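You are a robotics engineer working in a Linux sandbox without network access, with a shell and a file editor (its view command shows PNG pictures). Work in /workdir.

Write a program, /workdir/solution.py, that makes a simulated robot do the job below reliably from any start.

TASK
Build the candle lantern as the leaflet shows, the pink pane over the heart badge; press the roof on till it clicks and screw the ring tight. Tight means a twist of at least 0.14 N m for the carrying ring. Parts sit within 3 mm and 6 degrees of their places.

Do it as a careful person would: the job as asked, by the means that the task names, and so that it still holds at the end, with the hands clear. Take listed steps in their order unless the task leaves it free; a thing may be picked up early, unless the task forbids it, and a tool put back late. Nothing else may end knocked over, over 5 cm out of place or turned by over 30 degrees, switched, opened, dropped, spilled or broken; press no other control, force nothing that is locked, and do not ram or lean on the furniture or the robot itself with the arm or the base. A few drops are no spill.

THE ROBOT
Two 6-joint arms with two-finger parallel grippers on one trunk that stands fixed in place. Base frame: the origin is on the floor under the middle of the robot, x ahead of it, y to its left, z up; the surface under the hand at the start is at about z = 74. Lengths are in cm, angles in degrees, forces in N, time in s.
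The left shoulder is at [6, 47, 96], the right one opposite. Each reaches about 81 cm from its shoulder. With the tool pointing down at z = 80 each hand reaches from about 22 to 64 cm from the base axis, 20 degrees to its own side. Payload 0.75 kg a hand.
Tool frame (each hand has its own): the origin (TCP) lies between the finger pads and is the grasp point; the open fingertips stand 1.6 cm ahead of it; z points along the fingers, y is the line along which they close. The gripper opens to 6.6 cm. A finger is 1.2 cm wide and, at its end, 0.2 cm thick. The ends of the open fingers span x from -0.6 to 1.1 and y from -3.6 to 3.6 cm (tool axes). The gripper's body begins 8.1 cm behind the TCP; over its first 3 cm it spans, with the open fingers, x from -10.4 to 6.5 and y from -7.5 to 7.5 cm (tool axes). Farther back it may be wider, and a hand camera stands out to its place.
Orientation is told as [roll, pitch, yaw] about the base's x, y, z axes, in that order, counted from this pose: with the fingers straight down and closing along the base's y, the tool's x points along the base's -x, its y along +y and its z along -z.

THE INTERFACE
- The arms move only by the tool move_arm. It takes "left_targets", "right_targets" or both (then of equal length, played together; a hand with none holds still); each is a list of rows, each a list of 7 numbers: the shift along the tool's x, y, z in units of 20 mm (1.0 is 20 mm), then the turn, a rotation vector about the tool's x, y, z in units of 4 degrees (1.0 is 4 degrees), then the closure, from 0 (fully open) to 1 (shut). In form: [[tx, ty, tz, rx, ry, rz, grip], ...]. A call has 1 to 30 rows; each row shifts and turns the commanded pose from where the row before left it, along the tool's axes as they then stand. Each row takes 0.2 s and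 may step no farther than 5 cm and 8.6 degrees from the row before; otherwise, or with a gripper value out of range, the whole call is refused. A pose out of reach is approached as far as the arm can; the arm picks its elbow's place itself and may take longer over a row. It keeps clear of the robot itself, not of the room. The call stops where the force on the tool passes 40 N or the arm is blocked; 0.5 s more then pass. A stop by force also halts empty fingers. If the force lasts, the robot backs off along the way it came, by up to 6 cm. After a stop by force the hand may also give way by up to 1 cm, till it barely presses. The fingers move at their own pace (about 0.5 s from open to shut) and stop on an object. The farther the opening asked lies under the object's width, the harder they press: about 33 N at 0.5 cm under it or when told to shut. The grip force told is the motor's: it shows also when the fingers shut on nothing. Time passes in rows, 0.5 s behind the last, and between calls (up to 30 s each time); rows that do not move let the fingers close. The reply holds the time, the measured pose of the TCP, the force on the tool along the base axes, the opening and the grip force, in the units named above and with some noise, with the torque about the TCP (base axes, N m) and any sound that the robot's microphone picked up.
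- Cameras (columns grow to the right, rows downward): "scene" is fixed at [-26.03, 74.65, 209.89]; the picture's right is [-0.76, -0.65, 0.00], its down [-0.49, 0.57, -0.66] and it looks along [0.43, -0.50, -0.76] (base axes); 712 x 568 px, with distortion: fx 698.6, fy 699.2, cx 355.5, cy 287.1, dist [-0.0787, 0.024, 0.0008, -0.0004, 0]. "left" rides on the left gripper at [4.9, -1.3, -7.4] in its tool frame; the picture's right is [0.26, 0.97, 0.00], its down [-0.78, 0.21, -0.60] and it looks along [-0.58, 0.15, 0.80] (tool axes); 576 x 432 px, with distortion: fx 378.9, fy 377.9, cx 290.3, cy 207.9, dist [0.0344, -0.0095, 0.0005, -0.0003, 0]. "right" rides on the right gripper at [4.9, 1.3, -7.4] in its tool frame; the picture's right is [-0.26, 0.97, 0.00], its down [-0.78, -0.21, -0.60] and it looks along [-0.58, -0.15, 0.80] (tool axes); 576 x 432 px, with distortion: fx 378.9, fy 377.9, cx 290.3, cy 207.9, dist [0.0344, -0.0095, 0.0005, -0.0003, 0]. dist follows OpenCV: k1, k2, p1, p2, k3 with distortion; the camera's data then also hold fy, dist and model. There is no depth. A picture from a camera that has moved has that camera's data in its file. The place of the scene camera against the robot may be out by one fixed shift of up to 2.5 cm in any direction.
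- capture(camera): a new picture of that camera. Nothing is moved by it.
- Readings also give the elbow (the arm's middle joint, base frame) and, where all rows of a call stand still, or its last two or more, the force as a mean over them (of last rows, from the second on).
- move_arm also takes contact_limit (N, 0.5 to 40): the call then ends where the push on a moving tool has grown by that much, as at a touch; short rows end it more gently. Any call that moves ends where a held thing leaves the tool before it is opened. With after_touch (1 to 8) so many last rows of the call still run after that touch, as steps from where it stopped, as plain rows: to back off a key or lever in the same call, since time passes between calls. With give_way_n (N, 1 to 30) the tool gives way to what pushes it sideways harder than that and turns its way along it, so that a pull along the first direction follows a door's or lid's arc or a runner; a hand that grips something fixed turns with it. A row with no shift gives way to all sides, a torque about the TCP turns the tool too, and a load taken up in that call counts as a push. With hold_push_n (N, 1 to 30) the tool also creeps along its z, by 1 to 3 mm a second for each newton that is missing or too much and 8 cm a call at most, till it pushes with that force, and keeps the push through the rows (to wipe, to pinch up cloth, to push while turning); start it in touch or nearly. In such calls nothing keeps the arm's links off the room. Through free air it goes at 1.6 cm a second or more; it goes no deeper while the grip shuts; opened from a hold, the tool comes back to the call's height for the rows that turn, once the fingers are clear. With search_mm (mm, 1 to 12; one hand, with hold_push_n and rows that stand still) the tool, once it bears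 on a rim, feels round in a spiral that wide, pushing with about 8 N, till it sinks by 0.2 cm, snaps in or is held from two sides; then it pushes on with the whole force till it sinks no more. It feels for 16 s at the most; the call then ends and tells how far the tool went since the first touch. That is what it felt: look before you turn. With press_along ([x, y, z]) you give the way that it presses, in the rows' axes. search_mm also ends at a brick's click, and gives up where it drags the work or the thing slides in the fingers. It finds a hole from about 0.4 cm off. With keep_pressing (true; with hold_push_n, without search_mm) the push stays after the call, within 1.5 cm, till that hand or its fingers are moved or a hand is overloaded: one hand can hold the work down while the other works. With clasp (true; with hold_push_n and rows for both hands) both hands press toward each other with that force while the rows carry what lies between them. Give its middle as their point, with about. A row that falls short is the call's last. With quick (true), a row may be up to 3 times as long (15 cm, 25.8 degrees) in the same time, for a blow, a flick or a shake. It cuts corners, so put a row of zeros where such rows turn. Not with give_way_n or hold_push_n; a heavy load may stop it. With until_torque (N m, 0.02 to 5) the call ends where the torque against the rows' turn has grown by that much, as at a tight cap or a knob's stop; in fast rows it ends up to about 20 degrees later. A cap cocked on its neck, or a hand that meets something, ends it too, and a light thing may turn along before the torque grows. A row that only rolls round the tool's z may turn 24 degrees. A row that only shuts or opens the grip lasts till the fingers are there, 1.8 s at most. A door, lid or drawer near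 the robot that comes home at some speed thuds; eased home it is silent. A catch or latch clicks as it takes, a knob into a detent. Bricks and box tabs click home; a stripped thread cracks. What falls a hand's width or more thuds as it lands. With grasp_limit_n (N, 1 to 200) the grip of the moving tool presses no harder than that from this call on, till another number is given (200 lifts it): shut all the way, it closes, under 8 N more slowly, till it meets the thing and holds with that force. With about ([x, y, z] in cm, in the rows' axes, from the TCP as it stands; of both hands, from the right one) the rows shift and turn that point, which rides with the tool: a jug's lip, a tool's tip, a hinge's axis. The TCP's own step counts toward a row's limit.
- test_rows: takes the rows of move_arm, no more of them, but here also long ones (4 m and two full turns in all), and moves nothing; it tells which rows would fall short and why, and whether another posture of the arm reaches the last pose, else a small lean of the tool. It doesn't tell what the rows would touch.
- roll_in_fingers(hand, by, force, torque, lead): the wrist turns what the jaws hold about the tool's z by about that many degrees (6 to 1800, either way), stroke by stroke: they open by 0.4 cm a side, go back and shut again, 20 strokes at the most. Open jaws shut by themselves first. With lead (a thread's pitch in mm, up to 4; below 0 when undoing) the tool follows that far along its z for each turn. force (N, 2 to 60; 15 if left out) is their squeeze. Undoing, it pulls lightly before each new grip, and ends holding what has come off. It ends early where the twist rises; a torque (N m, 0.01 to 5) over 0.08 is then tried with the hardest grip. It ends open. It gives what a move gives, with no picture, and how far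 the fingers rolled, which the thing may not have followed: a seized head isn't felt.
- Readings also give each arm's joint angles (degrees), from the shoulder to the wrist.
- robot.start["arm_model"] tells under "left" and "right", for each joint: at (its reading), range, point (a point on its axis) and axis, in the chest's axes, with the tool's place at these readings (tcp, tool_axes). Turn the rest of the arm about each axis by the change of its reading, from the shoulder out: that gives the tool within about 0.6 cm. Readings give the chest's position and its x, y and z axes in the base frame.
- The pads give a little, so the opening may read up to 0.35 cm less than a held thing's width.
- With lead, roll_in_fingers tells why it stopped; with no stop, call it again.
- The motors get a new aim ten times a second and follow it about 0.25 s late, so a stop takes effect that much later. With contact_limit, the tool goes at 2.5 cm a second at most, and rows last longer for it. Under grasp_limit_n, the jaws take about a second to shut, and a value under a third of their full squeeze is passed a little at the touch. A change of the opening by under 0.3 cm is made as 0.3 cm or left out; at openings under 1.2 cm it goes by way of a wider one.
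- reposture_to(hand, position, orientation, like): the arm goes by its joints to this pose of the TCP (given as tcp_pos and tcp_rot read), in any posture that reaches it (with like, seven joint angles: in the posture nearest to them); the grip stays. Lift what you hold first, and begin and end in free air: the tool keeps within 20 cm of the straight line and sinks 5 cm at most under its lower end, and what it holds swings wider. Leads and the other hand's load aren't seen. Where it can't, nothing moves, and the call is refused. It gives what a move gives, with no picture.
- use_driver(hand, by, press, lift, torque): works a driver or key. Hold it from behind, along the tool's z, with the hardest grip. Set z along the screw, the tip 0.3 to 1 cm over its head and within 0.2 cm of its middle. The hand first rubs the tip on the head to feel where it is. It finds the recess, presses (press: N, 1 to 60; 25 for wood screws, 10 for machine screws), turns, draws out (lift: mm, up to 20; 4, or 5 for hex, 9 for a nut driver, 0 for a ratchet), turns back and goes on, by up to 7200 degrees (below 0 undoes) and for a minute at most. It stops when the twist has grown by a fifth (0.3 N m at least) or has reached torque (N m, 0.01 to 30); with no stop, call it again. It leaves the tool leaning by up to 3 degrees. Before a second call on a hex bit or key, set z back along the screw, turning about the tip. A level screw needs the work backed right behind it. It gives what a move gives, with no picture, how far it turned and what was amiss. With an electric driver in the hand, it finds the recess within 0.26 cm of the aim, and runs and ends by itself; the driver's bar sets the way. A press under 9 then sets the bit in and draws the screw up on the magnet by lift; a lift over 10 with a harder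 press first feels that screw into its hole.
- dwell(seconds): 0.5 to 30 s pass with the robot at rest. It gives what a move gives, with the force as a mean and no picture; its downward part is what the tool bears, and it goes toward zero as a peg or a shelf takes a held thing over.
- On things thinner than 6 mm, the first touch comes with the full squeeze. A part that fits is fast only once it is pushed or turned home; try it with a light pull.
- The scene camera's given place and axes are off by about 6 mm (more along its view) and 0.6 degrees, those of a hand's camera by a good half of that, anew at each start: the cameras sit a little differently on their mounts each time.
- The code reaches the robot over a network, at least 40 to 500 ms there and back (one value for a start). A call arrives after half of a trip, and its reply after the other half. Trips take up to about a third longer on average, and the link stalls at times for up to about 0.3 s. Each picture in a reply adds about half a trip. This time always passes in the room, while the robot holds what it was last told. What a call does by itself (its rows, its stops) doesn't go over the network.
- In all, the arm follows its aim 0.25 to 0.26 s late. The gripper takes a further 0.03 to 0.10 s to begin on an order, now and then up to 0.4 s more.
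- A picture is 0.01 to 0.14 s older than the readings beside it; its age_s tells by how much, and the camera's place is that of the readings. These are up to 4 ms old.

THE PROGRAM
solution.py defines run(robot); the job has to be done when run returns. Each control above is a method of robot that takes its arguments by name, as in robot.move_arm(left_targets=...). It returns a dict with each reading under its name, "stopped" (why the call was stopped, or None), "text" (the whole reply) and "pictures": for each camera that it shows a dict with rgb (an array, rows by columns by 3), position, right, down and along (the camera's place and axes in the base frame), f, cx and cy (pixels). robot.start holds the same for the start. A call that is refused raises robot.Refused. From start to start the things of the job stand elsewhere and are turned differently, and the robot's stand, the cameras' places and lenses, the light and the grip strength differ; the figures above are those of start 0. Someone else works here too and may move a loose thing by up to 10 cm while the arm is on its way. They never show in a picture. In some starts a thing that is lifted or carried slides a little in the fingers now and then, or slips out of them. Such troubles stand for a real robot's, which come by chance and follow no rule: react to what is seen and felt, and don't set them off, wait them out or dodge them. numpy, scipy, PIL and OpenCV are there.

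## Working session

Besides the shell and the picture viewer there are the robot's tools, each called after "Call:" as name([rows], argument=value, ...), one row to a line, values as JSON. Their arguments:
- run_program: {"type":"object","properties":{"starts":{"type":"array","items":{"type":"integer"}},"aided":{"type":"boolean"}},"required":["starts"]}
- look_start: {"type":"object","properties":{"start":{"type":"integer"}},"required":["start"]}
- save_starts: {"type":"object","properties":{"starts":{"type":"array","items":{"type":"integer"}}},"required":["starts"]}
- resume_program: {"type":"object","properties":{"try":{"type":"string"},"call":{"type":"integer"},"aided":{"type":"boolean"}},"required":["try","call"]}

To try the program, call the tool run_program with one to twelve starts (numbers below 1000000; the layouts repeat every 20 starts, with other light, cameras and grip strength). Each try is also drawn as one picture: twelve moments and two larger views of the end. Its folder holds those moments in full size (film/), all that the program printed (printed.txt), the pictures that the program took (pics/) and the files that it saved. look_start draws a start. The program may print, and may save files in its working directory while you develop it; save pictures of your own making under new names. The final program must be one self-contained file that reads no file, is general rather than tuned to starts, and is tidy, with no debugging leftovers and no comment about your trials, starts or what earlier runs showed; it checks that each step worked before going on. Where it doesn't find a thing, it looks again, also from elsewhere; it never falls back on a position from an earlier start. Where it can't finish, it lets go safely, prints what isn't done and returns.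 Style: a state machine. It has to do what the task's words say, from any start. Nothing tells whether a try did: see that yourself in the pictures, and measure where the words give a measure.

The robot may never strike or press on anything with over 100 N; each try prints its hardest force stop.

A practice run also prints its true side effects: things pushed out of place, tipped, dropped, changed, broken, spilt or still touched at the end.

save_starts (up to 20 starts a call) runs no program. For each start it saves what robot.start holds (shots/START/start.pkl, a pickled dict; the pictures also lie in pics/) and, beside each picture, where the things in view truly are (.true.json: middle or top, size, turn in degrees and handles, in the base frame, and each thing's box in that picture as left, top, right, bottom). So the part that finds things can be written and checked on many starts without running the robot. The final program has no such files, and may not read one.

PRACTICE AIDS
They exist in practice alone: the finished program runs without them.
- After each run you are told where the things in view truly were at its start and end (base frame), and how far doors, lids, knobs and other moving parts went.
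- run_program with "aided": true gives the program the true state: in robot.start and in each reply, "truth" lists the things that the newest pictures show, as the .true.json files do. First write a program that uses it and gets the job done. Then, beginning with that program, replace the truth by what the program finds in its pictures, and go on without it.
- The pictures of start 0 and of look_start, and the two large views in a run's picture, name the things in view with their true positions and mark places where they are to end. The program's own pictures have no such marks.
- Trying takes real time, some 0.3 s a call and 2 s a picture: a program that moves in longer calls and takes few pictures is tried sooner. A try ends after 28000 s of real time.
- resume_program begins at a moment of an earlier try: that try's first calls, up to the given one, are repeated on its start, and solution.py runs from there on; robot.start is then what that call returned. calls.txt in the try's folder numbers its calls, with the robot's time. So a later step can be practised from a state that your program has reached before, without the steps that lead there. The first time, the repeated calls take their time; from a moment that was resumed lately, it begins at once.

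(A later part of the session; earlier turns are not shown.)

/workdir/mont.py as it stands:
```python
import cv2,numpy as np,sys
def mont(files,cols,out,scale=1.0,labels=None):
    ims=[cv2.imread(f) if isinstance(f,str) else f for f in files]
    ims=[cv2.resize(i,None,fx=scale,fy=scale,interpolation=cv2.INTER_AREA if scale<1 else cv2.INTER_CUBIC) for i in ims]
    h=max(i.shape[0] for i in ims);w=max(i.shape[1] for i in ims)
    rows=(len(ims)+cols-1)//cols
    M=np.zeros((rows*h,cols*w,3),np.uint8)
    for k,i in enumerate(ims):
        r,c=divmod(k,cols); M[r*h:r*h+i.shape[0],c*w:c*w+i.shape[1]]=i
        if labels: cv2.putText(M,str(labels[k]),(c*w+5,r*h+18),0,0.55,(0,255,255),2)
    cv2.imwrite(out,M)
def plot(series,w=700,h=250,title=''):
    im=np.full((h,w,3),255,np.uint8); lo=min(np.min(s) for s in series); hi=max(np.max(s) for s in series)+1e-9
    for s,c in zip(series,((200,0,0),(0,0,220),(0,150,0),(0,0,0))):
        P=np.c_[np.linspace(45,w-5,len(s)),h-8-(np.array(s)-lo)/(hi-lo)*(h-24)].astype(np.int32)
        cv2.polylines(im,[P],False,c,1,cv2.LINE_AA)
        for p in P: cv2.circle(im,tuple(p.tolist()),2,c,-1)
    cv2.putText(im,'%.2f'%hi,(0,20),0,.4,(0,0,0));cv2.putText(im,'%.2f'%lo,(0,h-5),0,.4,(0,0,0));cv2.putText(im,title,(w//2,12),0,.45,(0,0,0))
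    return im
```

Call:
run_program(starts=[41,42,43,45,48,53,54,55,56,57,58,59])

```text
start 41: the program ran to its end; ended at 122 s after 42 calls; force stops 0; side effects: none; picture: runs/024_start41/film.png
truly, at the start (base frame, cm): lantern frame middle [48.7, -4.4, 79.9], turned 151.0 degrees; cream lantern candle middle [37.6, -21.7, 78.1], turned 81.0 degrees; pink pane middle [50.3, 23.9, 80.3], turned -77.0 degrees; yellow pane middle [40.5, 21.7, 80.3], turned -77.0 degrees; blue pane middle [55.1, 25.1, 80.3], turned -77.0 degrees; green pane middle [45.4, 22.8, 80.3], turned -77.0 degrees; lantern roof middle [51.9, -28.6, 78.3], turned -128.0 degrees; carrying ring middle [35.2, -32.5, 75.0], turned -126.0 degrees; roof board middle [44.6, -24.1, 75.0], turned -102.0 degrees; pane board middle [47.8, 23.4, 75.5], turned -77.0 degrees; lantern leaflet middle [76.6, -5.7, 87.3], turned -96.0 degrees
truly, at the end (base frame, cm): lantern frame middle [48.7, -4.4, 79.9], turned 151.0 degrees; cream lantern candle middle [37.6, -21.7, 78.1], turned 81.0 degrees; pink pane middle [50.3, 23.9, 80.3], turned -77.0 degrees; yellow pane middle [40.5, 21.7, 80.3], turned -77.0 degrees; blue pane middle [55.1, 25.1, 80.3], turned -77.0 degrees; green pane middle [45.4, 22.8, 80.3], turned -77.0 degrees; lantern roof middle [51.9, -28.6, 78.3], turned -128.0 degrees; carrying ring middle [35.2, -32.5, 75.0], turned -126.0 degrees; roof board middle [44.6, -24.1, 75.0], turned -102.0 degrees; pane board middle [47.8, 23.4, 75.5], turned -77.0 degrees; lantern leaflet middle [76.6, -5.7, 87.3], turned -96.0 degrees
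^^^^^^^^^^^^^^^^^^^^^^^^^^^^^^^^^^^^^^^^^^^^^^^^^^^^^^^^^^^^^^^^^^^^^^^^^^^^^^^^^^^^^^^^^^^^^^^^^^
_pickle.PicklingError: Can't pickle <class '<run_path>.Piece'>: import of module '<run_path>' failed

calls 42 t 122

start 42: the program ran to its end; ended at 137 s after 48 calls; force stops 0; side effects: none; picture: runs/024_start42/film.png
truly, at the start (base frame, cm): lantern frame middle [31.9, -0.7, 79.9], turned 95.0 degrees; cream lantern candle middle [43.6, -14.6, 75.9], turned -162.0 degrees; pink pane middle [38.8, 15.9, 80.3], turned -104.0 degrees; yellow pane middle [29.1, 18.3, 80.3], turned -104.0 degrees; blue pane middle [43.6, 14.6, 80.3], turned -104.0 degrees; green pane middle [33.9, 17.1, 80.3], turned -104.0 degrees; lantern roof middle [46.1, -39.0, 78.1], turned -122.0 degrees; carrying ring middle [29.2, -28.5, 75.9], turned -82.0 degrees; pane board middle [36.4, 16.5, 75.5], turned -104.0 degrees; roof board middle [38.6, -30.7, 75.0], turned -73.0 degrees
truly, at the end (base frame, cm): lantern frame middle [31.9, -0.7, 79.9], turned 95.0 degrees; cream lantern candle middle [43.6, -14.6, 75.9], turned -162.0 degrees; pink pane middle [38.8, 15.9, 80.3], turned -104.0 degrees; yellow pane middle [29.1, 18.3, 80.3], turned -104.0 degrees; blue pane middle [43.6, 14.6, 80.3], turned -104.0 degrees; green pane middle [33.9, 17.1, 80.3], turned -104.0 degrees; lantern roof middle [46.1, -39.0, 78.1], turned -122.0 degrees; carrying ring middle [29.2, -28.5, 75.9], turned -82.0 degrees; pane board middle [36.4, 16.5, 75.5], turned -104.0 degrees; roof board middle [38.6, -30.7, 75.0], turned -73.0 degrees; lantern leaflet middle [67.1, -13.7, 87.3], turned -96.0 degrees
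^^^^^^^^^^^^^^^^^^^^^^^^^^^^^^^^^^^^^^^^^^^^^^^^^^^^^^^^^^^^^^^^^^^^^^^^^^^^^^^^^^^^^^^^^^^^^^^^^^
_pickle.PicklingError: Can't pickle <class '<run_path>.Piece'>: import of module '<run_path>' failed

calls 48 t 136

start 43: the program ran to its end; ended at 120 s after 41 calls; force stops 0; side effects: none; picture: runs/024_start43/film.png
truly, at the start (base frame, cm): lantern frame middle [50.2, 7.9, 79.9], turned 130.0 degrees; cream lantern candle middle [34.9, -9.2, 78.1], turned -16.0 degrees; pink pane middle [41.5, 30.3, 80.3], turned -59.0 degrees; yellow pane middle [33.0, 25.1, 80.3], turned -59.0 degrees; blue pane middle [45.8, 32.9, 80.3], turned -59.0 degrees; green pane middle [37.3, 27.7, 80.3], turned -59.0 degrees; lantern roof middle [50.3, -18.7, 78.3], turned 81.0 degrees; carrying ring middle [46.4, -8.7, 75.3], turned 174.0 degrees; roof board middle [39.3, -16.9, 75.0], turned -101.0 degrees; pane board middle [39.4, 29.0, 75.5], turned -59.0 degrees
truly, at the end (base frame, cm): lantern frame middle [51.4, 13.7, 79.9], turned 136.0 degrees; cream lantern candle middle [34.9, -9.2, 78.1], turned -16.0 degrees; pink pane middle [41.5, 30.3, 80.3], turned -59.0 degrees; yellow pane middle [33.0, 25.1, 80.3], turned -59.0 degrees; blue pane middle [45.8, 32.9, 80.3], turned -59.0 degrees; green pane middle [37.3, 27.7, 80.3], turned -59.0 degrees; lantern roof middle [50.3, -18.7, 78.3], turned 81.0 degrees; carrying ring middle [46.4, -8.7, 75.3], turned 174.0 degrees; roof board middle [39.3, -16.9, 75.0], turned -101.0 degrees; pane board middle [39.4, 29.0, 75.5], turned -59.0 degrees; lantern leaflet middle [77.2, 17.1, 87.3], turned -107.0 degrees
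^^^^^^^^^^^^^^^^^^^^^^^^^^^^^^^^^^^^^^^^^^^^^^^^^^^^^^^^^^^^^^^^^^^^^^^^^^^^^^^^^^^^^^^^^^^^^^^^^^
_pickle.PicklingError: Can't pickle <class '<run_path>.Piece'>: import of module '<run_path>' failed

calls 41 t 120

start 45: the program ran to its end; ended at 126 s after 41 calls; force stops 0; side effects: none; picture: runs/024_start45/film.png
truly, at the start (base frame, cm): lantern frame middle [54.6, -2.2, 79.9], turned -50.0 degrees; cream lantern candle middle [40.4, -16.3, 78.1], turned 54.0 degrees; pink pane middle [41.4, 22.4, 80.3], turned -110.0 degrees; yellow pane middle [32.0, 25.7, 80.3], turned -110.0 degrees; blue pane middle [46.1, 20.7, 80.3], turned -110.0 degrees; green pane middle [36.7, 24.0, 80.3], turned -110.0 degrees; lantern roof middle [50.7, -30.3, 78.3], turned -142.0 degrees; carrying ring middle [35.5, -30.0, 75.6], turned -163.0 degrees; roof board middle [45.0, -24.0, 75.0], turned -105.0 degrees; pane board middle [39.1, 23.2, 75.5], turned -110.0 degrees; lantern leaflet middle [77.0, -8.5, 87.3], turned -90.0 degrees
truly, at the end (base frame, cm): lantern frame middle [54.6, -2.2, 79.9], turned -50.0 degrees; cream lantern candle middle [40.4, -16.3, 78.1], turned 54.0 degrees; pink pane middle [41.4, 22.4, 80.3], turned -110.0 degrees; yellow pane middle [32.0, 25.7, 80.3], turned -110.0 degrees; blue pane middle [46.1, 20.7, 80.3], turned -110.0 degrees; green pane middle [36.7, 24.0, 80.3], turned -110.0 degrees; lantern roof middle [50.7, -30.3, 78.3], turned -142.0 degrees; carrying ring middle [35.5, -30.0, 75.6], turned -163.0 degrees; roof board middle [45.0, -24.0, 75.0], turned -105.0 degrees; lantern leaflet middle [77.0, -8.5, 87.3], turned -90.0 degrees; pane board middle [39.1, 23.2, 75.5], turned -110.0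 degrees
^^^^^^^^^^^^^^^^^^^^^^^^^^^^^^^^^^^^^^^^^^^^^^^^^^^^^^^^^^^^^^^^^^^^^^^^^^^^^^^^^^^^^^^^^^^^^^^^^^
_pickle.PicklingError: Can't pickle <class '<run_path>.Piece'>: import of module '<run_path>' failed

calls 41 t 125

start 48: the program ran to its end; ended at 118 s after 41 calls; force stops 0; side effects: none; picture: runs/024_start48/film.png
truly, at the start (base frame, cm): lantern frame middle [38.9, -0.8, 79.9], turned -31.0 degrees; cream lantern candle middle [28.8, -9.2, 75.9], turned -174.0 degrees; pink pane middle [43.7, 20.6, 80.3], turned -73.0 degrees; yellow pane middle [34.1, 17.7, 80.3], turned -73.0 degrees; blue pane middle [48.5, 22.0, 80.3], turned -73.0 degrees; green pane middle [38.9, 19.1, 80.3], turned -73.0 degrees; lantern roof middle [41.8, -20.7, 78.3], turned -52.0 degrees; carrying ring middle [20.0, -24.9, 75.0], turned -173.0 degrees; roof board middle [32.1, -23.4, 75.0], turned -79.0 degrees; lantern leaflet middle [68.3, -3.8, 87.3], turned -98.0 degrees; pane board middle [41.3, 19.8, 75.5], turned -73.0 degrees
truly, at the end (base frame, cm): lantern frame middle [38.9, -0.8, 79.9], turned -31.0 degrees; cream lantern candle middle [28.8, -9.2, 75.9], turned -174.0 degrees; pink pane middle [43.7, 20.6, 80.3], turned -73.0 degrees; yellow pane middle [34.1, 17.7, 80.3], turned -73.0 degrees; blue pane middle [48.5, 22.0, 80.3], turned -73.0 degrees; green pane middle [38.9, 19.1, 80.3], turned -73.0 degrees; lantern roof middle [41.8, -20.7, 78.3], turned -52.0 degrees; carrying ring middle [20.0, -24.9, 75.0], turned -173.0 degrees; roof board middle [32.1, -23.4, 75.0], turned -79.0 degrees; lantern leaflet middle [68.3, -3.8, 87.3], turned -98.0 degrees; pane board middle [41.3, 19.8, 75.5], turned -73.0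 degrees
^^^^^^^^^^^^^^^^^^^^^^^^^^^^^^^^^^^^^^^^^^^^^^^^^^^^^^^^^^^^^^^^^^^^^^^^^^^^^^^^^^^^^^^^^^^^^^^^^^
_pickle.PicklingError: Can't pickle <class '<run_path>.Piece'>: import of module '<run_path>' failed

calls 41 t 117

start 53: the program ran to its end; ended at 127 s after 44 calls; force stops 0; side effects: lantern frame is still touched; picture: runs/024_start53/film.png
truly, at the start (base frame, cm): lantern frame middle [47.7, 2.7, 79.9], turned 82.0 degrees; cream lantern candle middle [44.4, -12.3, 78.1], turned 131.0 degrees; pink pane middle [47.7, 20.9, 80.3], turned -104.0 degrees; yellow pane middle [38.0, 23.3, 80.3], turned -104.0 degrees; blue pane middle [52.6, 19.7, 80.3], turned -104.0 degrees; green pane middle [42.9, 22.1, 80.3], turned -104.0 degrees; lantern roof middle [46.1, -29.1, 78.2], turned 102.0 degrees; carrying ring middle [53.3, -9.2, 75.3], turned -28.0 degrees; pane board middle [45.3, 21.5, 75.5], turned -104.0 degrees; roof board middle [43.6, -19.9, 75.0], turned -82.0 degrees; lantern leaflet middle [74.2, 3.4, 87.3], turned -81.0 degrees
truly, at the end (base frame, cm): lantern frame middle [47.7, 2.7, 79.9], turned 82.0 degrees; cream lantern candle middle [44.4, -12.3, 78.1], turned 131.0 degrees; pink pane middle [47.7, 20.9, 80.3], turned -104.0 degrees; yellow pane middle [38.0, 23.3, 80.3], turned -104.0 degrees; blue pane middle [52.6, 19.7, 80.3], turned -104.0 degrees; green pane middle [42.9, 22.1, 80.3], turned -104.0 degrees; lantern roof middle [46.1, -29.1, 78.2], turned 102.0 degrees; carrying ring middle [53.3, -9.2, 75.3], turned -28.0 degrees; roof board middle [43.6, -19.9, 75.0], turned -82.0 degrees; lantern leaflet middle [74.2, 3.4, 87.3], turned -81.0 degrees; pane board middle [45.3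, 21.5, 75.5], turned -104.0 degrees
^^^^^^^^^^^^^^^^^^^^^^^^^^^^^^^^^^^^^^^^^^^^^^^^^^^^^^^^^^^^^^^^^^^^^^^^^^^^^^^^^^^^^^^^^^^^^^^^^^
_pickle.PicklingError: Can't pickle <class '<run_path>.Piece'>: import of module '<run_path>' failed

calls 44 t 127

start 54: the program ran to its end; ended at 129 s after 44 calls; force stops 0; side effects: none; picture: runs/024_start54/film.png
truly, at the start (base frame, cm): lantern frame middle [45.4, 2.6, 79.9], turned 31.0 degrees; cream lantern candle middle [47.3, -8.6, 75.9], turned 177.0 degrees; pink pane middle [46.9, 23.4, 80.3], turned -116.0 degrees; yellow pane middle [38.0, 27.8, 80.3], turned -116.0 degrees; blue pane middle [51.4, 21.2, 80.3], turned -116.0 degrees; green pane middle [42.4, 25.6, 80.3], turned -116.0 degrees; lantern roof middle [45.5, -27.5, 78.2], turned 173.0 degrees; carrying ring middle [52.1, -18.5, 74.7], turned -124.0 degrees; roof board middle [38.1, -22.2, 75.0], turned -96.0 degrees; pane board middle [44.7, 24.5, 75.5], turned -116.0 degrees; lantern leaflet middle [69.4, 4.7, 87.3], turned -92.0 degrees
truly, at the end (base frame, cm): lantern frame middle [45.4, 2.6, 79.9], turned 31.0 degrees; cream lantern candle middle [47.3, -8.6, 75.9], turned 177.0 degrees; pink pane middle [46.9, 23.4, 80.3], turned -116.0 degrees; yellow pane middle [38.0, 27.8, 80.3], turned -116.0 degrees; blue pane middle [51.4, 21.2, 80.3], turned -116.0 degrees; green pane middle [42.4, 25.6, 80.3], turned -116.0 degrees; lantern roof middle [45.5, -27.5, 78.2], turned 173.0 degrees; carrying ring middle [52.1, -18.5, 74.7], turned -124.0 degrees; roof board middle [38.1, -22.2, 75.0], turned -96.0 degrees; lantern leaflet middle [69.4, 4.7, 87.3], turned -92.0 degrees; pane board middle [44.7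, 24.5, 75.5], turned -116.0 degrees
^^^^^^^^^^^^^^^^^^^^^^^^^^^^^^^^^^^^^^^^^^^^^^^^^^^^^^^^^^^^^^^^^^^^^^^^^^^^^^^^^^^^^^^^^^^^^^^^^^
_pickle.PicklingError: Can't pickle <class '<run_path>.Piece'>: import of module '<run_path>' failed

calls 44 t 129

start 55: the program ran to its end; ended at 114 s after 41 calls; force stops 0; side effects: none; picture: runs/024_start55/film.png
truly, at the start (base frame, cm): lantern frame middle [46.7, -0.4, 79.9], turned 132.0 degrees; cream lantern candle middle [46.3, -40.2, 75.9], turned -169.0 degrees; pink pane middle [45.8, 21.9, 80.3], turned -55.0 degrees; yellow pane middle [37.5, 16.2, 80.3], turned -55.0 degrees; blue pane middle [49.9, 24.7, 80.3], turned -55.0 degrees; green pane middle [41.7, 19.0, 80.3], turned -55.0 degrees; lantern roof middle [43.2, -23.5, 78.3], turned -46.0 degrees; carrying ring middle [27.3, -18.8, 75.3], turned -12.0 degrees; roof board middle [37.5, -27.1, 75.0], turned -80.0 degrees; pane board middle [43.7, 20.5, 75.5], turned -55.0 degrees; lantern leaflet middle [70.4, -8.3, 87.3], turned -92.0 degrees
truly, at the end (base frame, cm): lantern frame middle [46.7, -0.4, 79.9], turned 132.0 degrees; cream lantern candle middle [46.3, -40.2, 75.9], turned -169.0 degrees; pink pane middle [45.8, 21.9, 80.3], turned -55.0 degrees; yellow pane middle [37.5, 16.2, 80.3], turned -55.0 degrees; blue pane middle [49.9, 24.7, 80.3], turned -55.0 degrees; green pane middle [41.7, 19.0, 80.3], turned -55.0 degrees; lantern roof middle [43.2, -23.5, 78.3], turned -46.0 degrees; carrying ring middle [27.3, -18.8, 75.3], turned -12.0 degrees; lantern leaflet middle [70.4, -8.3, 87.3], turned -92.0 degrees; roof board middle [37.5, -27.1, 75.0], turned -80.0 degrees; pane board middle [43.7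, 20.5, 75.5], turned -55.0 degrees
^^^^^^^^^^^^^^^^^^^^^^^^^^^^^^^^^^^^^^^^^^^^^^^^^^^^^^^^^^^^^^^^^^^^^^^^^^^^^^^^^^^^^^^^^^^^^^^^^^
_pickle.PicklingError: Can't pickle <class '<run_path>.Piece'>: import of module '<run_path>' failed

calls 41 t 113

start 56: the program ran to its end; ended at 127 s after 42 calls; force stops 0; side effects: none; picture: runs/024_start56/film.png
truly, at the start (base frame, cm): lantern frame middle [45.4, 2.9, 79.9], turned 161.0 degrees; cream lantern candle middle [40.9, -9.4, 75.9], turned -24.0 degrees; pink pane middle [47.2, 24.6, 80.3], turned -58.0 degrees; yellow pane middle [38.8, 19.3, 80.3], turned -58.0 degrees; blue pane middle [51.4, 27.3, 80.3], turned -58.0 degrees; green pane middle [43.0, 22.0, 80.3], turned -58.0 degrees; lantern roof middle [50.0, -29.3, 78.3], turned 111.0 degrees; carrying ring middle [31.7, -31.7, 74.7], turned 53.0 degrees; pane board middle [45.1, 23.3, 75.5], turned -58.0 degrees; roof board middle [42.4, -24.7, 75.0], turned -111.0 degrees
truly, at the end (base frame, cm): lantern frame middle [45.4, 2.9, 79.9], turned 161.0 degrees; cream lantern candle middle [40.9, -9.4, 75.9], turned -24.0 degrees; pink pane middle [47.2, 24.6, 80.3], turned -58.0 degrees; yellow pane middle [38.8, 19.3, 80.3], turned -58.0 degrees; blue pane middle [51.4, 27.3, 80.3], turned -58.0 degrees; green pane middle [43.0, 22.0, 80.3], turned -58.0 degrees; lantern roof middle [50.0, -29.3, 78.3], turned 111.0 degrees; carrying ring middle [31.7, -31.7, 74.7], turned 53.0 degrees; pane board middle [45.1, 23.3, 75.5], turned -58.0 degrees; roof board middle [42.4, -24.7, 75.0], turned -111.0 degrees; lantern leaflet middle [77.3, -5.2, 87.3], turned -88.0 degrees
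^^^^^^^^^^^^^^^^^^^^^^^^^^^^^^^^^^^^^^^^^^^^^^^^^^^^^^^^^^^^^^^^^^^^^^^^^^^^^^^^^^^^^^^^^^^^^^^^^^
_pickle.PicklingError: Can't pickle <class '<run_path>.Piece'>: import of module '<run_path>' failed

calls 42 t 126

start 57: the program ran to its end; ended at 113 s after 41 calls; force stops 0; side effects: none; picture: runs/024_start57/film.png
truly, at the start (base frame, cm): lantern frame middle [38.5, 0.9, 79.9], turned -110.0 degrees; cream lantern candle middle [36.1, -16.5, 78.1], turned -107.0 degrees; pink pane middle [37.8, 24.0, 80.3], turned -66.0 degrees; yellow pane middle [28.7, 20.0, 80.3], turned -66.0 degrees; blue pane middle [42.4, 26.0, 80.3], turned -66.0 degrees; green pane middle [33.2, 22.0, 80.3], turned -66.0 degrees; lantern roof middle [47.7, -29.7, 78.3], turned -64.0 degrees; carrying ring middle [46.9, -13.8, 75.3], turned 122.0 degrees; pane board middle [35.5, 23.0, 75.5], turned -66.0 degrees; roof board middle [41.3, -21.9, 75.0], turned -107.0 degrees; lantern leaflet middle [71.0, 9.0, 87.3], turned -93.0 degrees
truly, at the end (base frame, cm): lantern frame middle [38.5, 0.9, 79.9], turned -110.0 degrees; cream lantern candle middle [36.1, -16.5, 78.1], turned -107.0 degrees; pink pane middle [37.8, 24.0, 80.3], turned -66.0 degrees; yellow pane middle [28.7, 20.0, 80.3], turned -66.0 degrees; blue pane middle [42.4, 26.0, 80.3], turned -66.0 degrees; green pane middle [33.2, 22.0, 80.3], turned -66.0 degrees; lantern roof middle [47.7, -29.7, 78.3], turned -64.0 degrees; carrying ring middle [46.9, -13.8, 75.3], turned 122.0 degrees; roof board middle [41.3, -21.9, 75.0], turned -107.0 degrees; pane board middle [35.5, 23.0, 75.5], turned -66.0 degrees; lantern leaflet middle [71.0, 9.0, 87.3], turned -93.0 degrees
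^^^^^^^^^^^^^^^^^^^^^^^^^^^^^^^^^^^^^^^^^^^^^^^^^^^^^^^^^^^^^^^^^^^^^^^^^^^^^^^^^^^^^^^^^^^^^^^^^^
_pickle.PicklingError: Can't pickle <class '<run_path>.Piece'>: import of module '<run_path>' failed

calls 41 t 113

start 58: the program ran to its end; ended at 123 s after 41 calls; force stops 0; side effects: none; picture: runs/024_start58/film.png
truly, at the start (base frame, cm): lantern frame middle [42.9, -11.3, 79.9], turned 14.0 degrees; cream lantern candle middle [31.2, -20.8, 75.9], turned 10.0 degrees; pink pane middle [38.4, 5.7, 80.3], turned -82.0 degrees; yellow pane middle [28.5, 4.4, 80.3], turned -82.0 degrees; blue pane middle [43.4, 6.4, 80.3], turned -82.0 degrees; green pane middle [33.5, 5.0, 80.3], turned -82.0 degrees; lantern roof middle [38.7, -34.2, 78.5], turned 158.0 degrees; carrying ring middle [54.1, -32.2, 74.7], turned -14.0 degrees; pane board middle [36.0, 5.4, 75.5], turned -82.0 degrees; roof board middle [40.7, -32.0, 75.0], turned -88.0 degrees; lantern leaflet middle [71.4, 1.3, 87.3], turned -72.0 degrees
truly, at the end (base frame, cm): lantern frame middle [42.9, -11.3, 79.9], turned 14.0 degrees; cream lantern candle middle [31.2, -20.8, 75.9], turned 10.0 degrees; pink pane middle [38.4, 5.7, 80.3], turned -82.0 degrees; yellow pane middle [28.5, 4.4, 80.3], turned -82.0 degrees; blue pane middle [43.4, 6.4, 80.3], turned -82.0 degrees; green pane middle [33.5, 5.0, 80.3], turned -82.0 degrees; lantern roof middle [38.7, -34.2, 78.5], turned 158.0 degrees; carrying ring middle [54.1, -32.2, 74.7], turned -14.0 degrees; roof board middle [40.7, -32.0, 75.0], turned -88.0 degrees; pane board middle [36.0, 5.4, 75.5], turned -82.0 degrees; lantern leaflet middle [71.4, 1.3, 87.3], turned -72.0 degrees
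^^^^^^^^^^^^^^^^^^^^^^^^^^^^^^^^^^^^^^^^^^^^^^^^^^^^^^^^^^^^^^^^^^^^^^^^^^^^^^^^^^^^^^^^^^^^^^^^^^
_pickle.PicklingError: Can't pickle <class '<run_path>.Piece'>: import of module '<run_path>' failed

calls 41 t 123

start 59: the program ran to its end; ended at 109 s after 41 calls; force stops 0; side effects: none; picture: runs/024_start59/film.png
truly, at the start (base frame, cm): lantern frame middle [40.9, -2.3, 79.9], turned 24.0 degrees; cream lantern candle middle [26.3, -25.2, 78.1], turned -111.0 degrees; pink pane middle [36.9, 20.9, 80.3], turned -79.0 degrees; yellow pane middle [27.1, 19.0, 80.3], turned -79.0 degrees; blue pane middle [41.9, 21.8, 80.3], turned -79.0 degrees; green pane middle [32.0, 20.0, 80.3], turned -79.0 degrees; lantern roof middle [37.9, -30.2, 78.3], turned -38.0 degrees; carrying ring middle [24.3, -16.4, 74.7], turned 161.0 degrees; roof board middle [35.7, -27.5, 75.0], turned -89.0 degrees; pane board middle [34.5, 20.4, 75.5], turned -79.0 degrees; lantern leaflet middle [68.2, 3.6, 87.3], turned -104.0 degrees
truly, at the end (base frame, cm): lantern frame middle [40.9, -2.3, 79.9], turned 24.0 degrees; cream lantern candle middle [26.3, -25.2, 78.1], turned -111.0 degrees; pink pane middle [36.9, 20.9, 80.3], turned -79.0 degrees; yellow pane middle [27.1, 19.0, 80.3], turned -79.0 degrees; blue pane middle [41.9, 21.8, 80.3], turned -79.0 degrees; green pane middle [32.0, 20.0, 80.3], turned -79.0 degrees; lantern roof middle [37.9, -30.2, 78.3], turned -38.0 degrees; carrying ring middle [24.3, -16.4, 74.7], turned 161.0 degrees; lantern leaflet middle [68.2, 3.6, 87.3], turned -104.0 degrees; roof board middle [35.7, -27.5, 75.0], turned -89.0 degrees; pane board middle [34.5, 20.4, 75.5], turned -79.0 degrees
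^^^^^^^^^^^^^^^^^^^^^^^^^^^^^^^^^^^^^^^^^^^^^^^^^^^^^^^^^^^^^^^^^^^^^^^^^^^^^^^^^^^^^^^^^^^^^^^^^^
_pickle.PicklingError: Can't pickle <class '<run_path>.Piece'>: import of module '<run_path>' failed

calls 41 t 109
```

```bash
cd /workdir; cat dev_main.py; echo ------; cat off.py; echo -----; cat build.py; wc -l src/*
```

```text
import pickle, os, time, traceback
np.set_printoptions(precision=2, suppress=True, linewidth=200)
LOG = []
class Counted:
    def __init__(self, robot):
        self._r, self.calls, self.t, self.truth = robot, 0, 0.0, {}
        self.start, self.Refused = robot.start, robot.Refused
    def __getattr__(self, name):
        f = getattr(self._r, name)
        def call(**k):
            self.calls += 1
            r = f(**k)
            self.t = r.get('time_s', self.t)
            if name != 'capture': LOG.append((self.calls, name, k, {q: v for q, v in r.items() if q != 'pictures'}))
            for t in r.get('truth', []): self.truth[t['name']] = t
            if r.get('stopped') or any('sound' in q or 'heard' in q or 'reach' in q for q in r): debug('REPLY', name, r.get('stopped'), {q: v for q, v in r.items() if 'sound' in q or 'heard' in q or 'reach' in q})
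            if name == 'capture' and KEEP: pickle.dump(r['pictures'], open('cap_%03d.pkl' % self.calls, 'wb'))
            return r
        return call
def fmt(v):
    if isinstance(v, np.ndarray) and v.shape == (4, 4): return '<%.2f %.2f %.2f y%.1f t%.1f>' % (*v[:3, 3], yaw_of(v), tilt_of(v))
    if isinstance(v, np.ndarray): return '[' + ' '.join('%.1f' % x if abs(x) > 1e-9 else '0' for x in v.ravel()) + ']'
    if isinstance(v, (float, np.floating)): return '%.2f' % v
    if isinstance(v, (tuple, list)): return '(' + ' '.join(map(fmt, v)) + ')'
    return str(v)
def debug(*a):
    with open('dbg.txt', 'a') as f: f.write('%d %.0fs ' % (ROBOT.calls, ROBOT.t) + ' '.join(map(fmt, a)) + '\n')
def snap(tag, p, items):
    s = 1.5
    im = cv2.resize(p.raw[..., ::-1], None, fx=s, fy=s, interpolation=cv2.INTER_CUBIC); im = np.clip((im / 255.) ** .75 * 265, 0, 255).astype(np.uint8)
    for th, T in items:
        P, O, _ = outline(th.shape, apply(inv(T), p.eye), 5 / 380)
        for u in p.project(apply(T, P)):
            if np.abs(u).max() < 3000: cv2.circle(im, tuple(np.round(((u + .5) * s - .5) * 16).astype(int).tolist()), 9, (0, 0, 255) if p.shows(u) else (255, 100, 0), -1, cv2.LINE_AA, 4)
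    k = 0
    while os.path.exists('s%03d%s_%s.jpg' % (ROBOT.calls, 'abcdefghij'[k], tag)): k += 1
    name = 's%03d%s_%s' % (ROBOT.calls, 'abcdefghij'[k], tag)
    cv2.imwrite(name + '.jpg', im[::-1, ::-1], [1, 88])
    pickle.dump(({q: v for q, v in p.__dict__.items() if q not in ('arm', 'maps')}, [(t.name, T) for t, T in items], {n: t.place for n, t in JOB.things.items()}), open(name + '.pkl', 'wb'))
def plain(o):
    def enc(v):
        if isinstance(v, Thing): return ('T', v.name)
        if isinstance(v, Grasp): return ('G', v.__dict__)
        return v
    ok = lambda v: isinstance(v, (np.ndarray, float, int, str, Thing, Grasp, np.floating)) or v is None or (isinstance(v, list) and all(isinstance(x, (np.ndarray, str, float)) for x in v))
    return {k: enc(v) for k, v in o.__dict__.items() if ok(v)}
def parts(job): return dict(job=job, rig=job.rig, left=job.left, right=job.right, eyes=job.eyes, cal=job.eyes.calibration, hands=job.hands)
def checkpoint(job, state):
    if state.__name__ == 'pick_step': return
    debug('== STATE', state.__name__)
    S = {k: plain(o) for k, o in parts(job).items()}
    S['things'] = {n: (t.place, t.holder and t.holder.name, t.done) for n, t in job.things.items()}; S['state'] = state.__name__; S['calls'] = ROBOT.calls
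    S['start'] = {k: v for k, v in ROBOT.start.items()}
    if ROBOT.calls: pickle.dump(S, open('state_%d.pkl' % ROBOT.calls, 'wb'))
def restore(job, S):
    for k, o in parts(job).items():
        for a, v in S[k].items():
            if isinstance(v, tuple) and v[0] == 'T': v = job.things[v[1]]
            elif isinstance(v, tuple) and v[0] == 'G': g = Grasp(None, 0, 0); g.__dict__.update(v[1]); v = g
            setattr(o, a, v)
    for n, (p, f, *d) in S['things'].items():
        job.things[n].place = p
        if isinstance(f, str): job.things[n].fit_to(job.things[f], p)
        job.things[n].done = d[0] if d else isinstance(f, str)
def resume(job, state):
    global JOB; JOB = job
    if not RESUME: return state
    restore(job, SAVED)
    return getattr(job, RESUME_STATE or SAVED['state'])
run_job = run
def run(robot):
    global ROBOT, SAVED
    ROBOT = Counted(robot)
    if RESUME:
        f = RESUME
        if 'auto' in f:
            import glob
            def near(f):
                S = pickle.load(open(f, 'rb'))
                return np.abs(S['left']['reading'][:3, 3] - robot.start['left_tcp_pos']).sum() + np.abs(S['right']['reading'][:3, 3] - robot.start['right_tcp_pos']).sum() + np.abs(np.subtract(S['start']['chest position'], robot.start['chest position'])).sum()
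            f = min(glob.glob('/workdir/auto/*.pkl'), key=near); print(f, near(f))
        SAVED = pickle.load(open(f, 'rb')); ROBOT.start = SAVED['start']; ROBOT.calls = SAVED['calls']
    try: run_job(ROBOT)
    except Exception:
        debug(traceback.format_exc()); print(traceback.format_exc()[-200:])
    pickle.dump(LOG, open('log.pkl', 'wb'))
    print('calls', ROBOT.calls, 't %.0f' % ROBOT.t)
------
import glob,pickle,time,re,ast,sys
from mont import mont
for f in sorted(glob.glob('/workdir/src/[a-z]_*.py')): exec(compile(open(f).read(),f,'exec'))
exec(open('/workdir/dev_main.py').read().split('run_job')[0])
def debug(*a): pass
NM={'lantern frame':'frame','lantern roof':'roof','carrying ring':'ring','cream lantern candle':'candle','lantern leaflet':'leaflet'}
def layouts():
    out={}
    for l in open('/workdir/t1.txt'):
        if l.startswith('---'): cur=out[int(l.split()[1])]={}
        else:
            m=re.match(r'\s*([a-z ]+) (\[.*?\]) (\[.*?\]) (\S+) (\S+) (\[.*?\])',l)
            if m: cur[NM.get(m[1],m[1])]=[ast.literal_eval(m[k]) for k in range(2,7)]
    return out
def job_for(s):
    class R: start=pickle.load(open(f'/workdir/shots/{s}/start.pkl','rb'))
    job=Job(R)
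    for a in job.rig.arms: a.joints=job.rig.rest(a,0.)
    for n,(c,size,yaw,tilt,ft) in layouts()[s].items():
        if n in job.things:
            t=job.things[n]; T=turn(Z,yaw)@turn(X,tilt); t.place=shift(*(c-apply(T,t.body.middle)))@T
            if n=='leaflet': t.place=upright(*c[:2],74,yaw)@shift(y=-9.65)
    return job
def load_snap(f):
    d,items,places=pickle.load(open(f,'rb')); p=Picture.__new__(Picture); p.__dict__.update(d); p.maps={}
    th=make_things()
    for n,T in places.items(): th[n].place=T
    return p,th,dict(items)
def load_state(f):
    S=pickle.load(open(f,'rb'))
    class R: start=S['start']
    job=Job(R); restore(job,S); return job
def load_pic(f):
    import json
    d=json.load(open(f[:-4]+'.json')); d['rgb']=cv2.imread(f)[...,::-1].copy(); return d
import dv
draw,crop=dv.draw,dv.crop
def pics(run):
    "call number -> picture file"
    fs=[f for f in sorted(glob.glob('/workdir/runs/%s/pics/*.png'%run),key=lambda f:int(f.split('/')[-1].split('_')[0])) if '/000_' not in f]
    cs=[int(l.split()[0]) for l in open('/workdir/runs/%s/calls.txt'%run) if 'capture' in l and l[0].isdigit()]
    return dict(zip(cs[-len(fs):],fs))
def state_at(run,call):
    fs=[(int(f.split('_')[-1][:-4]),f) for f in glob.glob('/workdir/runs/%s/state_*.pkl'%run)]
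    return load_state(max(x for x in fs if x[0]<=call)[1])
def picture_at(job,run,call):
    f=pics(run)[call]; a=job.left if 'left' in f else job.right
    for n,name,k,r in pickle.load(open('/workdir/runs/%s/log.pkl'%run,'rb')):
        if n<call:
            for e in job.rig.arms: e.read(r)
    return job.rig.develop(a,load_pic(f))
def up(p,s=1,g=.8):
    im=cv2.resize(p.raw[::-1,::-1,::-1],None,fx=s,fy=s,interpolation=cv2.INTER_AREA if s<1 else cv2.INTER_CUBIC); return np.clip((im/255.)**g*260,0,255).astype(np.uint8)
def ov(p,items,c,r=70,s=3):
    im=cv2.resize(p.raw[...,::-1],None,fx=s,fy=s,interpolation=cv2.INTER_CUBIC); im=np.clip((im/255.)**.75*265,0,255).astype(np.uint8)
    for th,T in items:
        if T is None: continue
        P,O,_=outline(th.shape,apply(inv(T),p.eye),3/380)
        for u in p.project(apply(T,P)):
            if np.abs(u).max()<3000: cv2.circle(im,tuple(np.round((u+.5)*s-.5).astype(int).tolist()),1,(0,0,255) if th.name=='ring' else (255,255,0),-1)
    u=np.clip(p.project(c),r,np.array([576,432])-r).astype(int)
    return im[(u[1]-r)*s:(u[1]+r)*s,(u[0]-r)*s:(u[0]+r)*s][::-1,::-1]
def ov2(p,items,c,r=70,s=3,dots=True):
    im=cv2.resize(p.raw[...,::-1],None,fx=s,fy=s,interpolation=cv2.INTER_CUBIC); im=np.clip((im/255.)**.65*265,0,255).astype(np.uint8)
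    for k,(th,T) in enumerate(items):
        if T is None or not dots: continue
        P,O,_=outline(th.shape,apply(inv(T),p.eye),3/380)
        for u in p.project(apply(T,P)):
            if np.abs(u).max()<3000: cv2.circle(im,tuple(np.round((u+.5)*s-.5).astype(int).tolist()),1,((0,0,255),(255,255,0))[k%2],-1)
    u=np.clip(p.project(c),r,np.array([576,432])-r).astype(int)
    return im[(u[1]-r)*s:(u[1]+r)*s,(u[0]-r)*s:(u[0]+r)*s][::-1,::-1]
-----
"""build.py final | dev [resume.pkl [state]] [+extra.py]"""
import sys,glob
src=''.join(open(p).read() for p in sorted(glob.glob('/workdir/src/[a-z]_*.py')))
a=sys.argv[1:]; extra=[x[1:] for x in a if x[0]=='+']; a=[x for x in a if x[0]!='+']+[None,None]
if a[0]=='final': src=''.join(l for l in src.splitlines(True) if not l.rstrip().endswith('# DBG'))
else: src+=''.join(open(x).read() for x in extra)+'\nRESUME,RESUME_STATE,KEEP=%r,%r,False\n'%(a[1] and '/workdir/'+a[1],a[2])+open('/workdir/dev_main.py').read()
compile(src,'s','exec'); open('/workdir/solution.py','w').write(src)
   111 src/a_geom.py
   351 src/b_vision.py
   148 src/c_arm.py
    66 src/d_bodies.py
   255 src/e_things.py
   280 src/f_rig.py
   282 src/g_eyes.py
   240 src/h_hands.py
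   453 src/i_job.py
    42 src/probe_base.py
  2228 total
```

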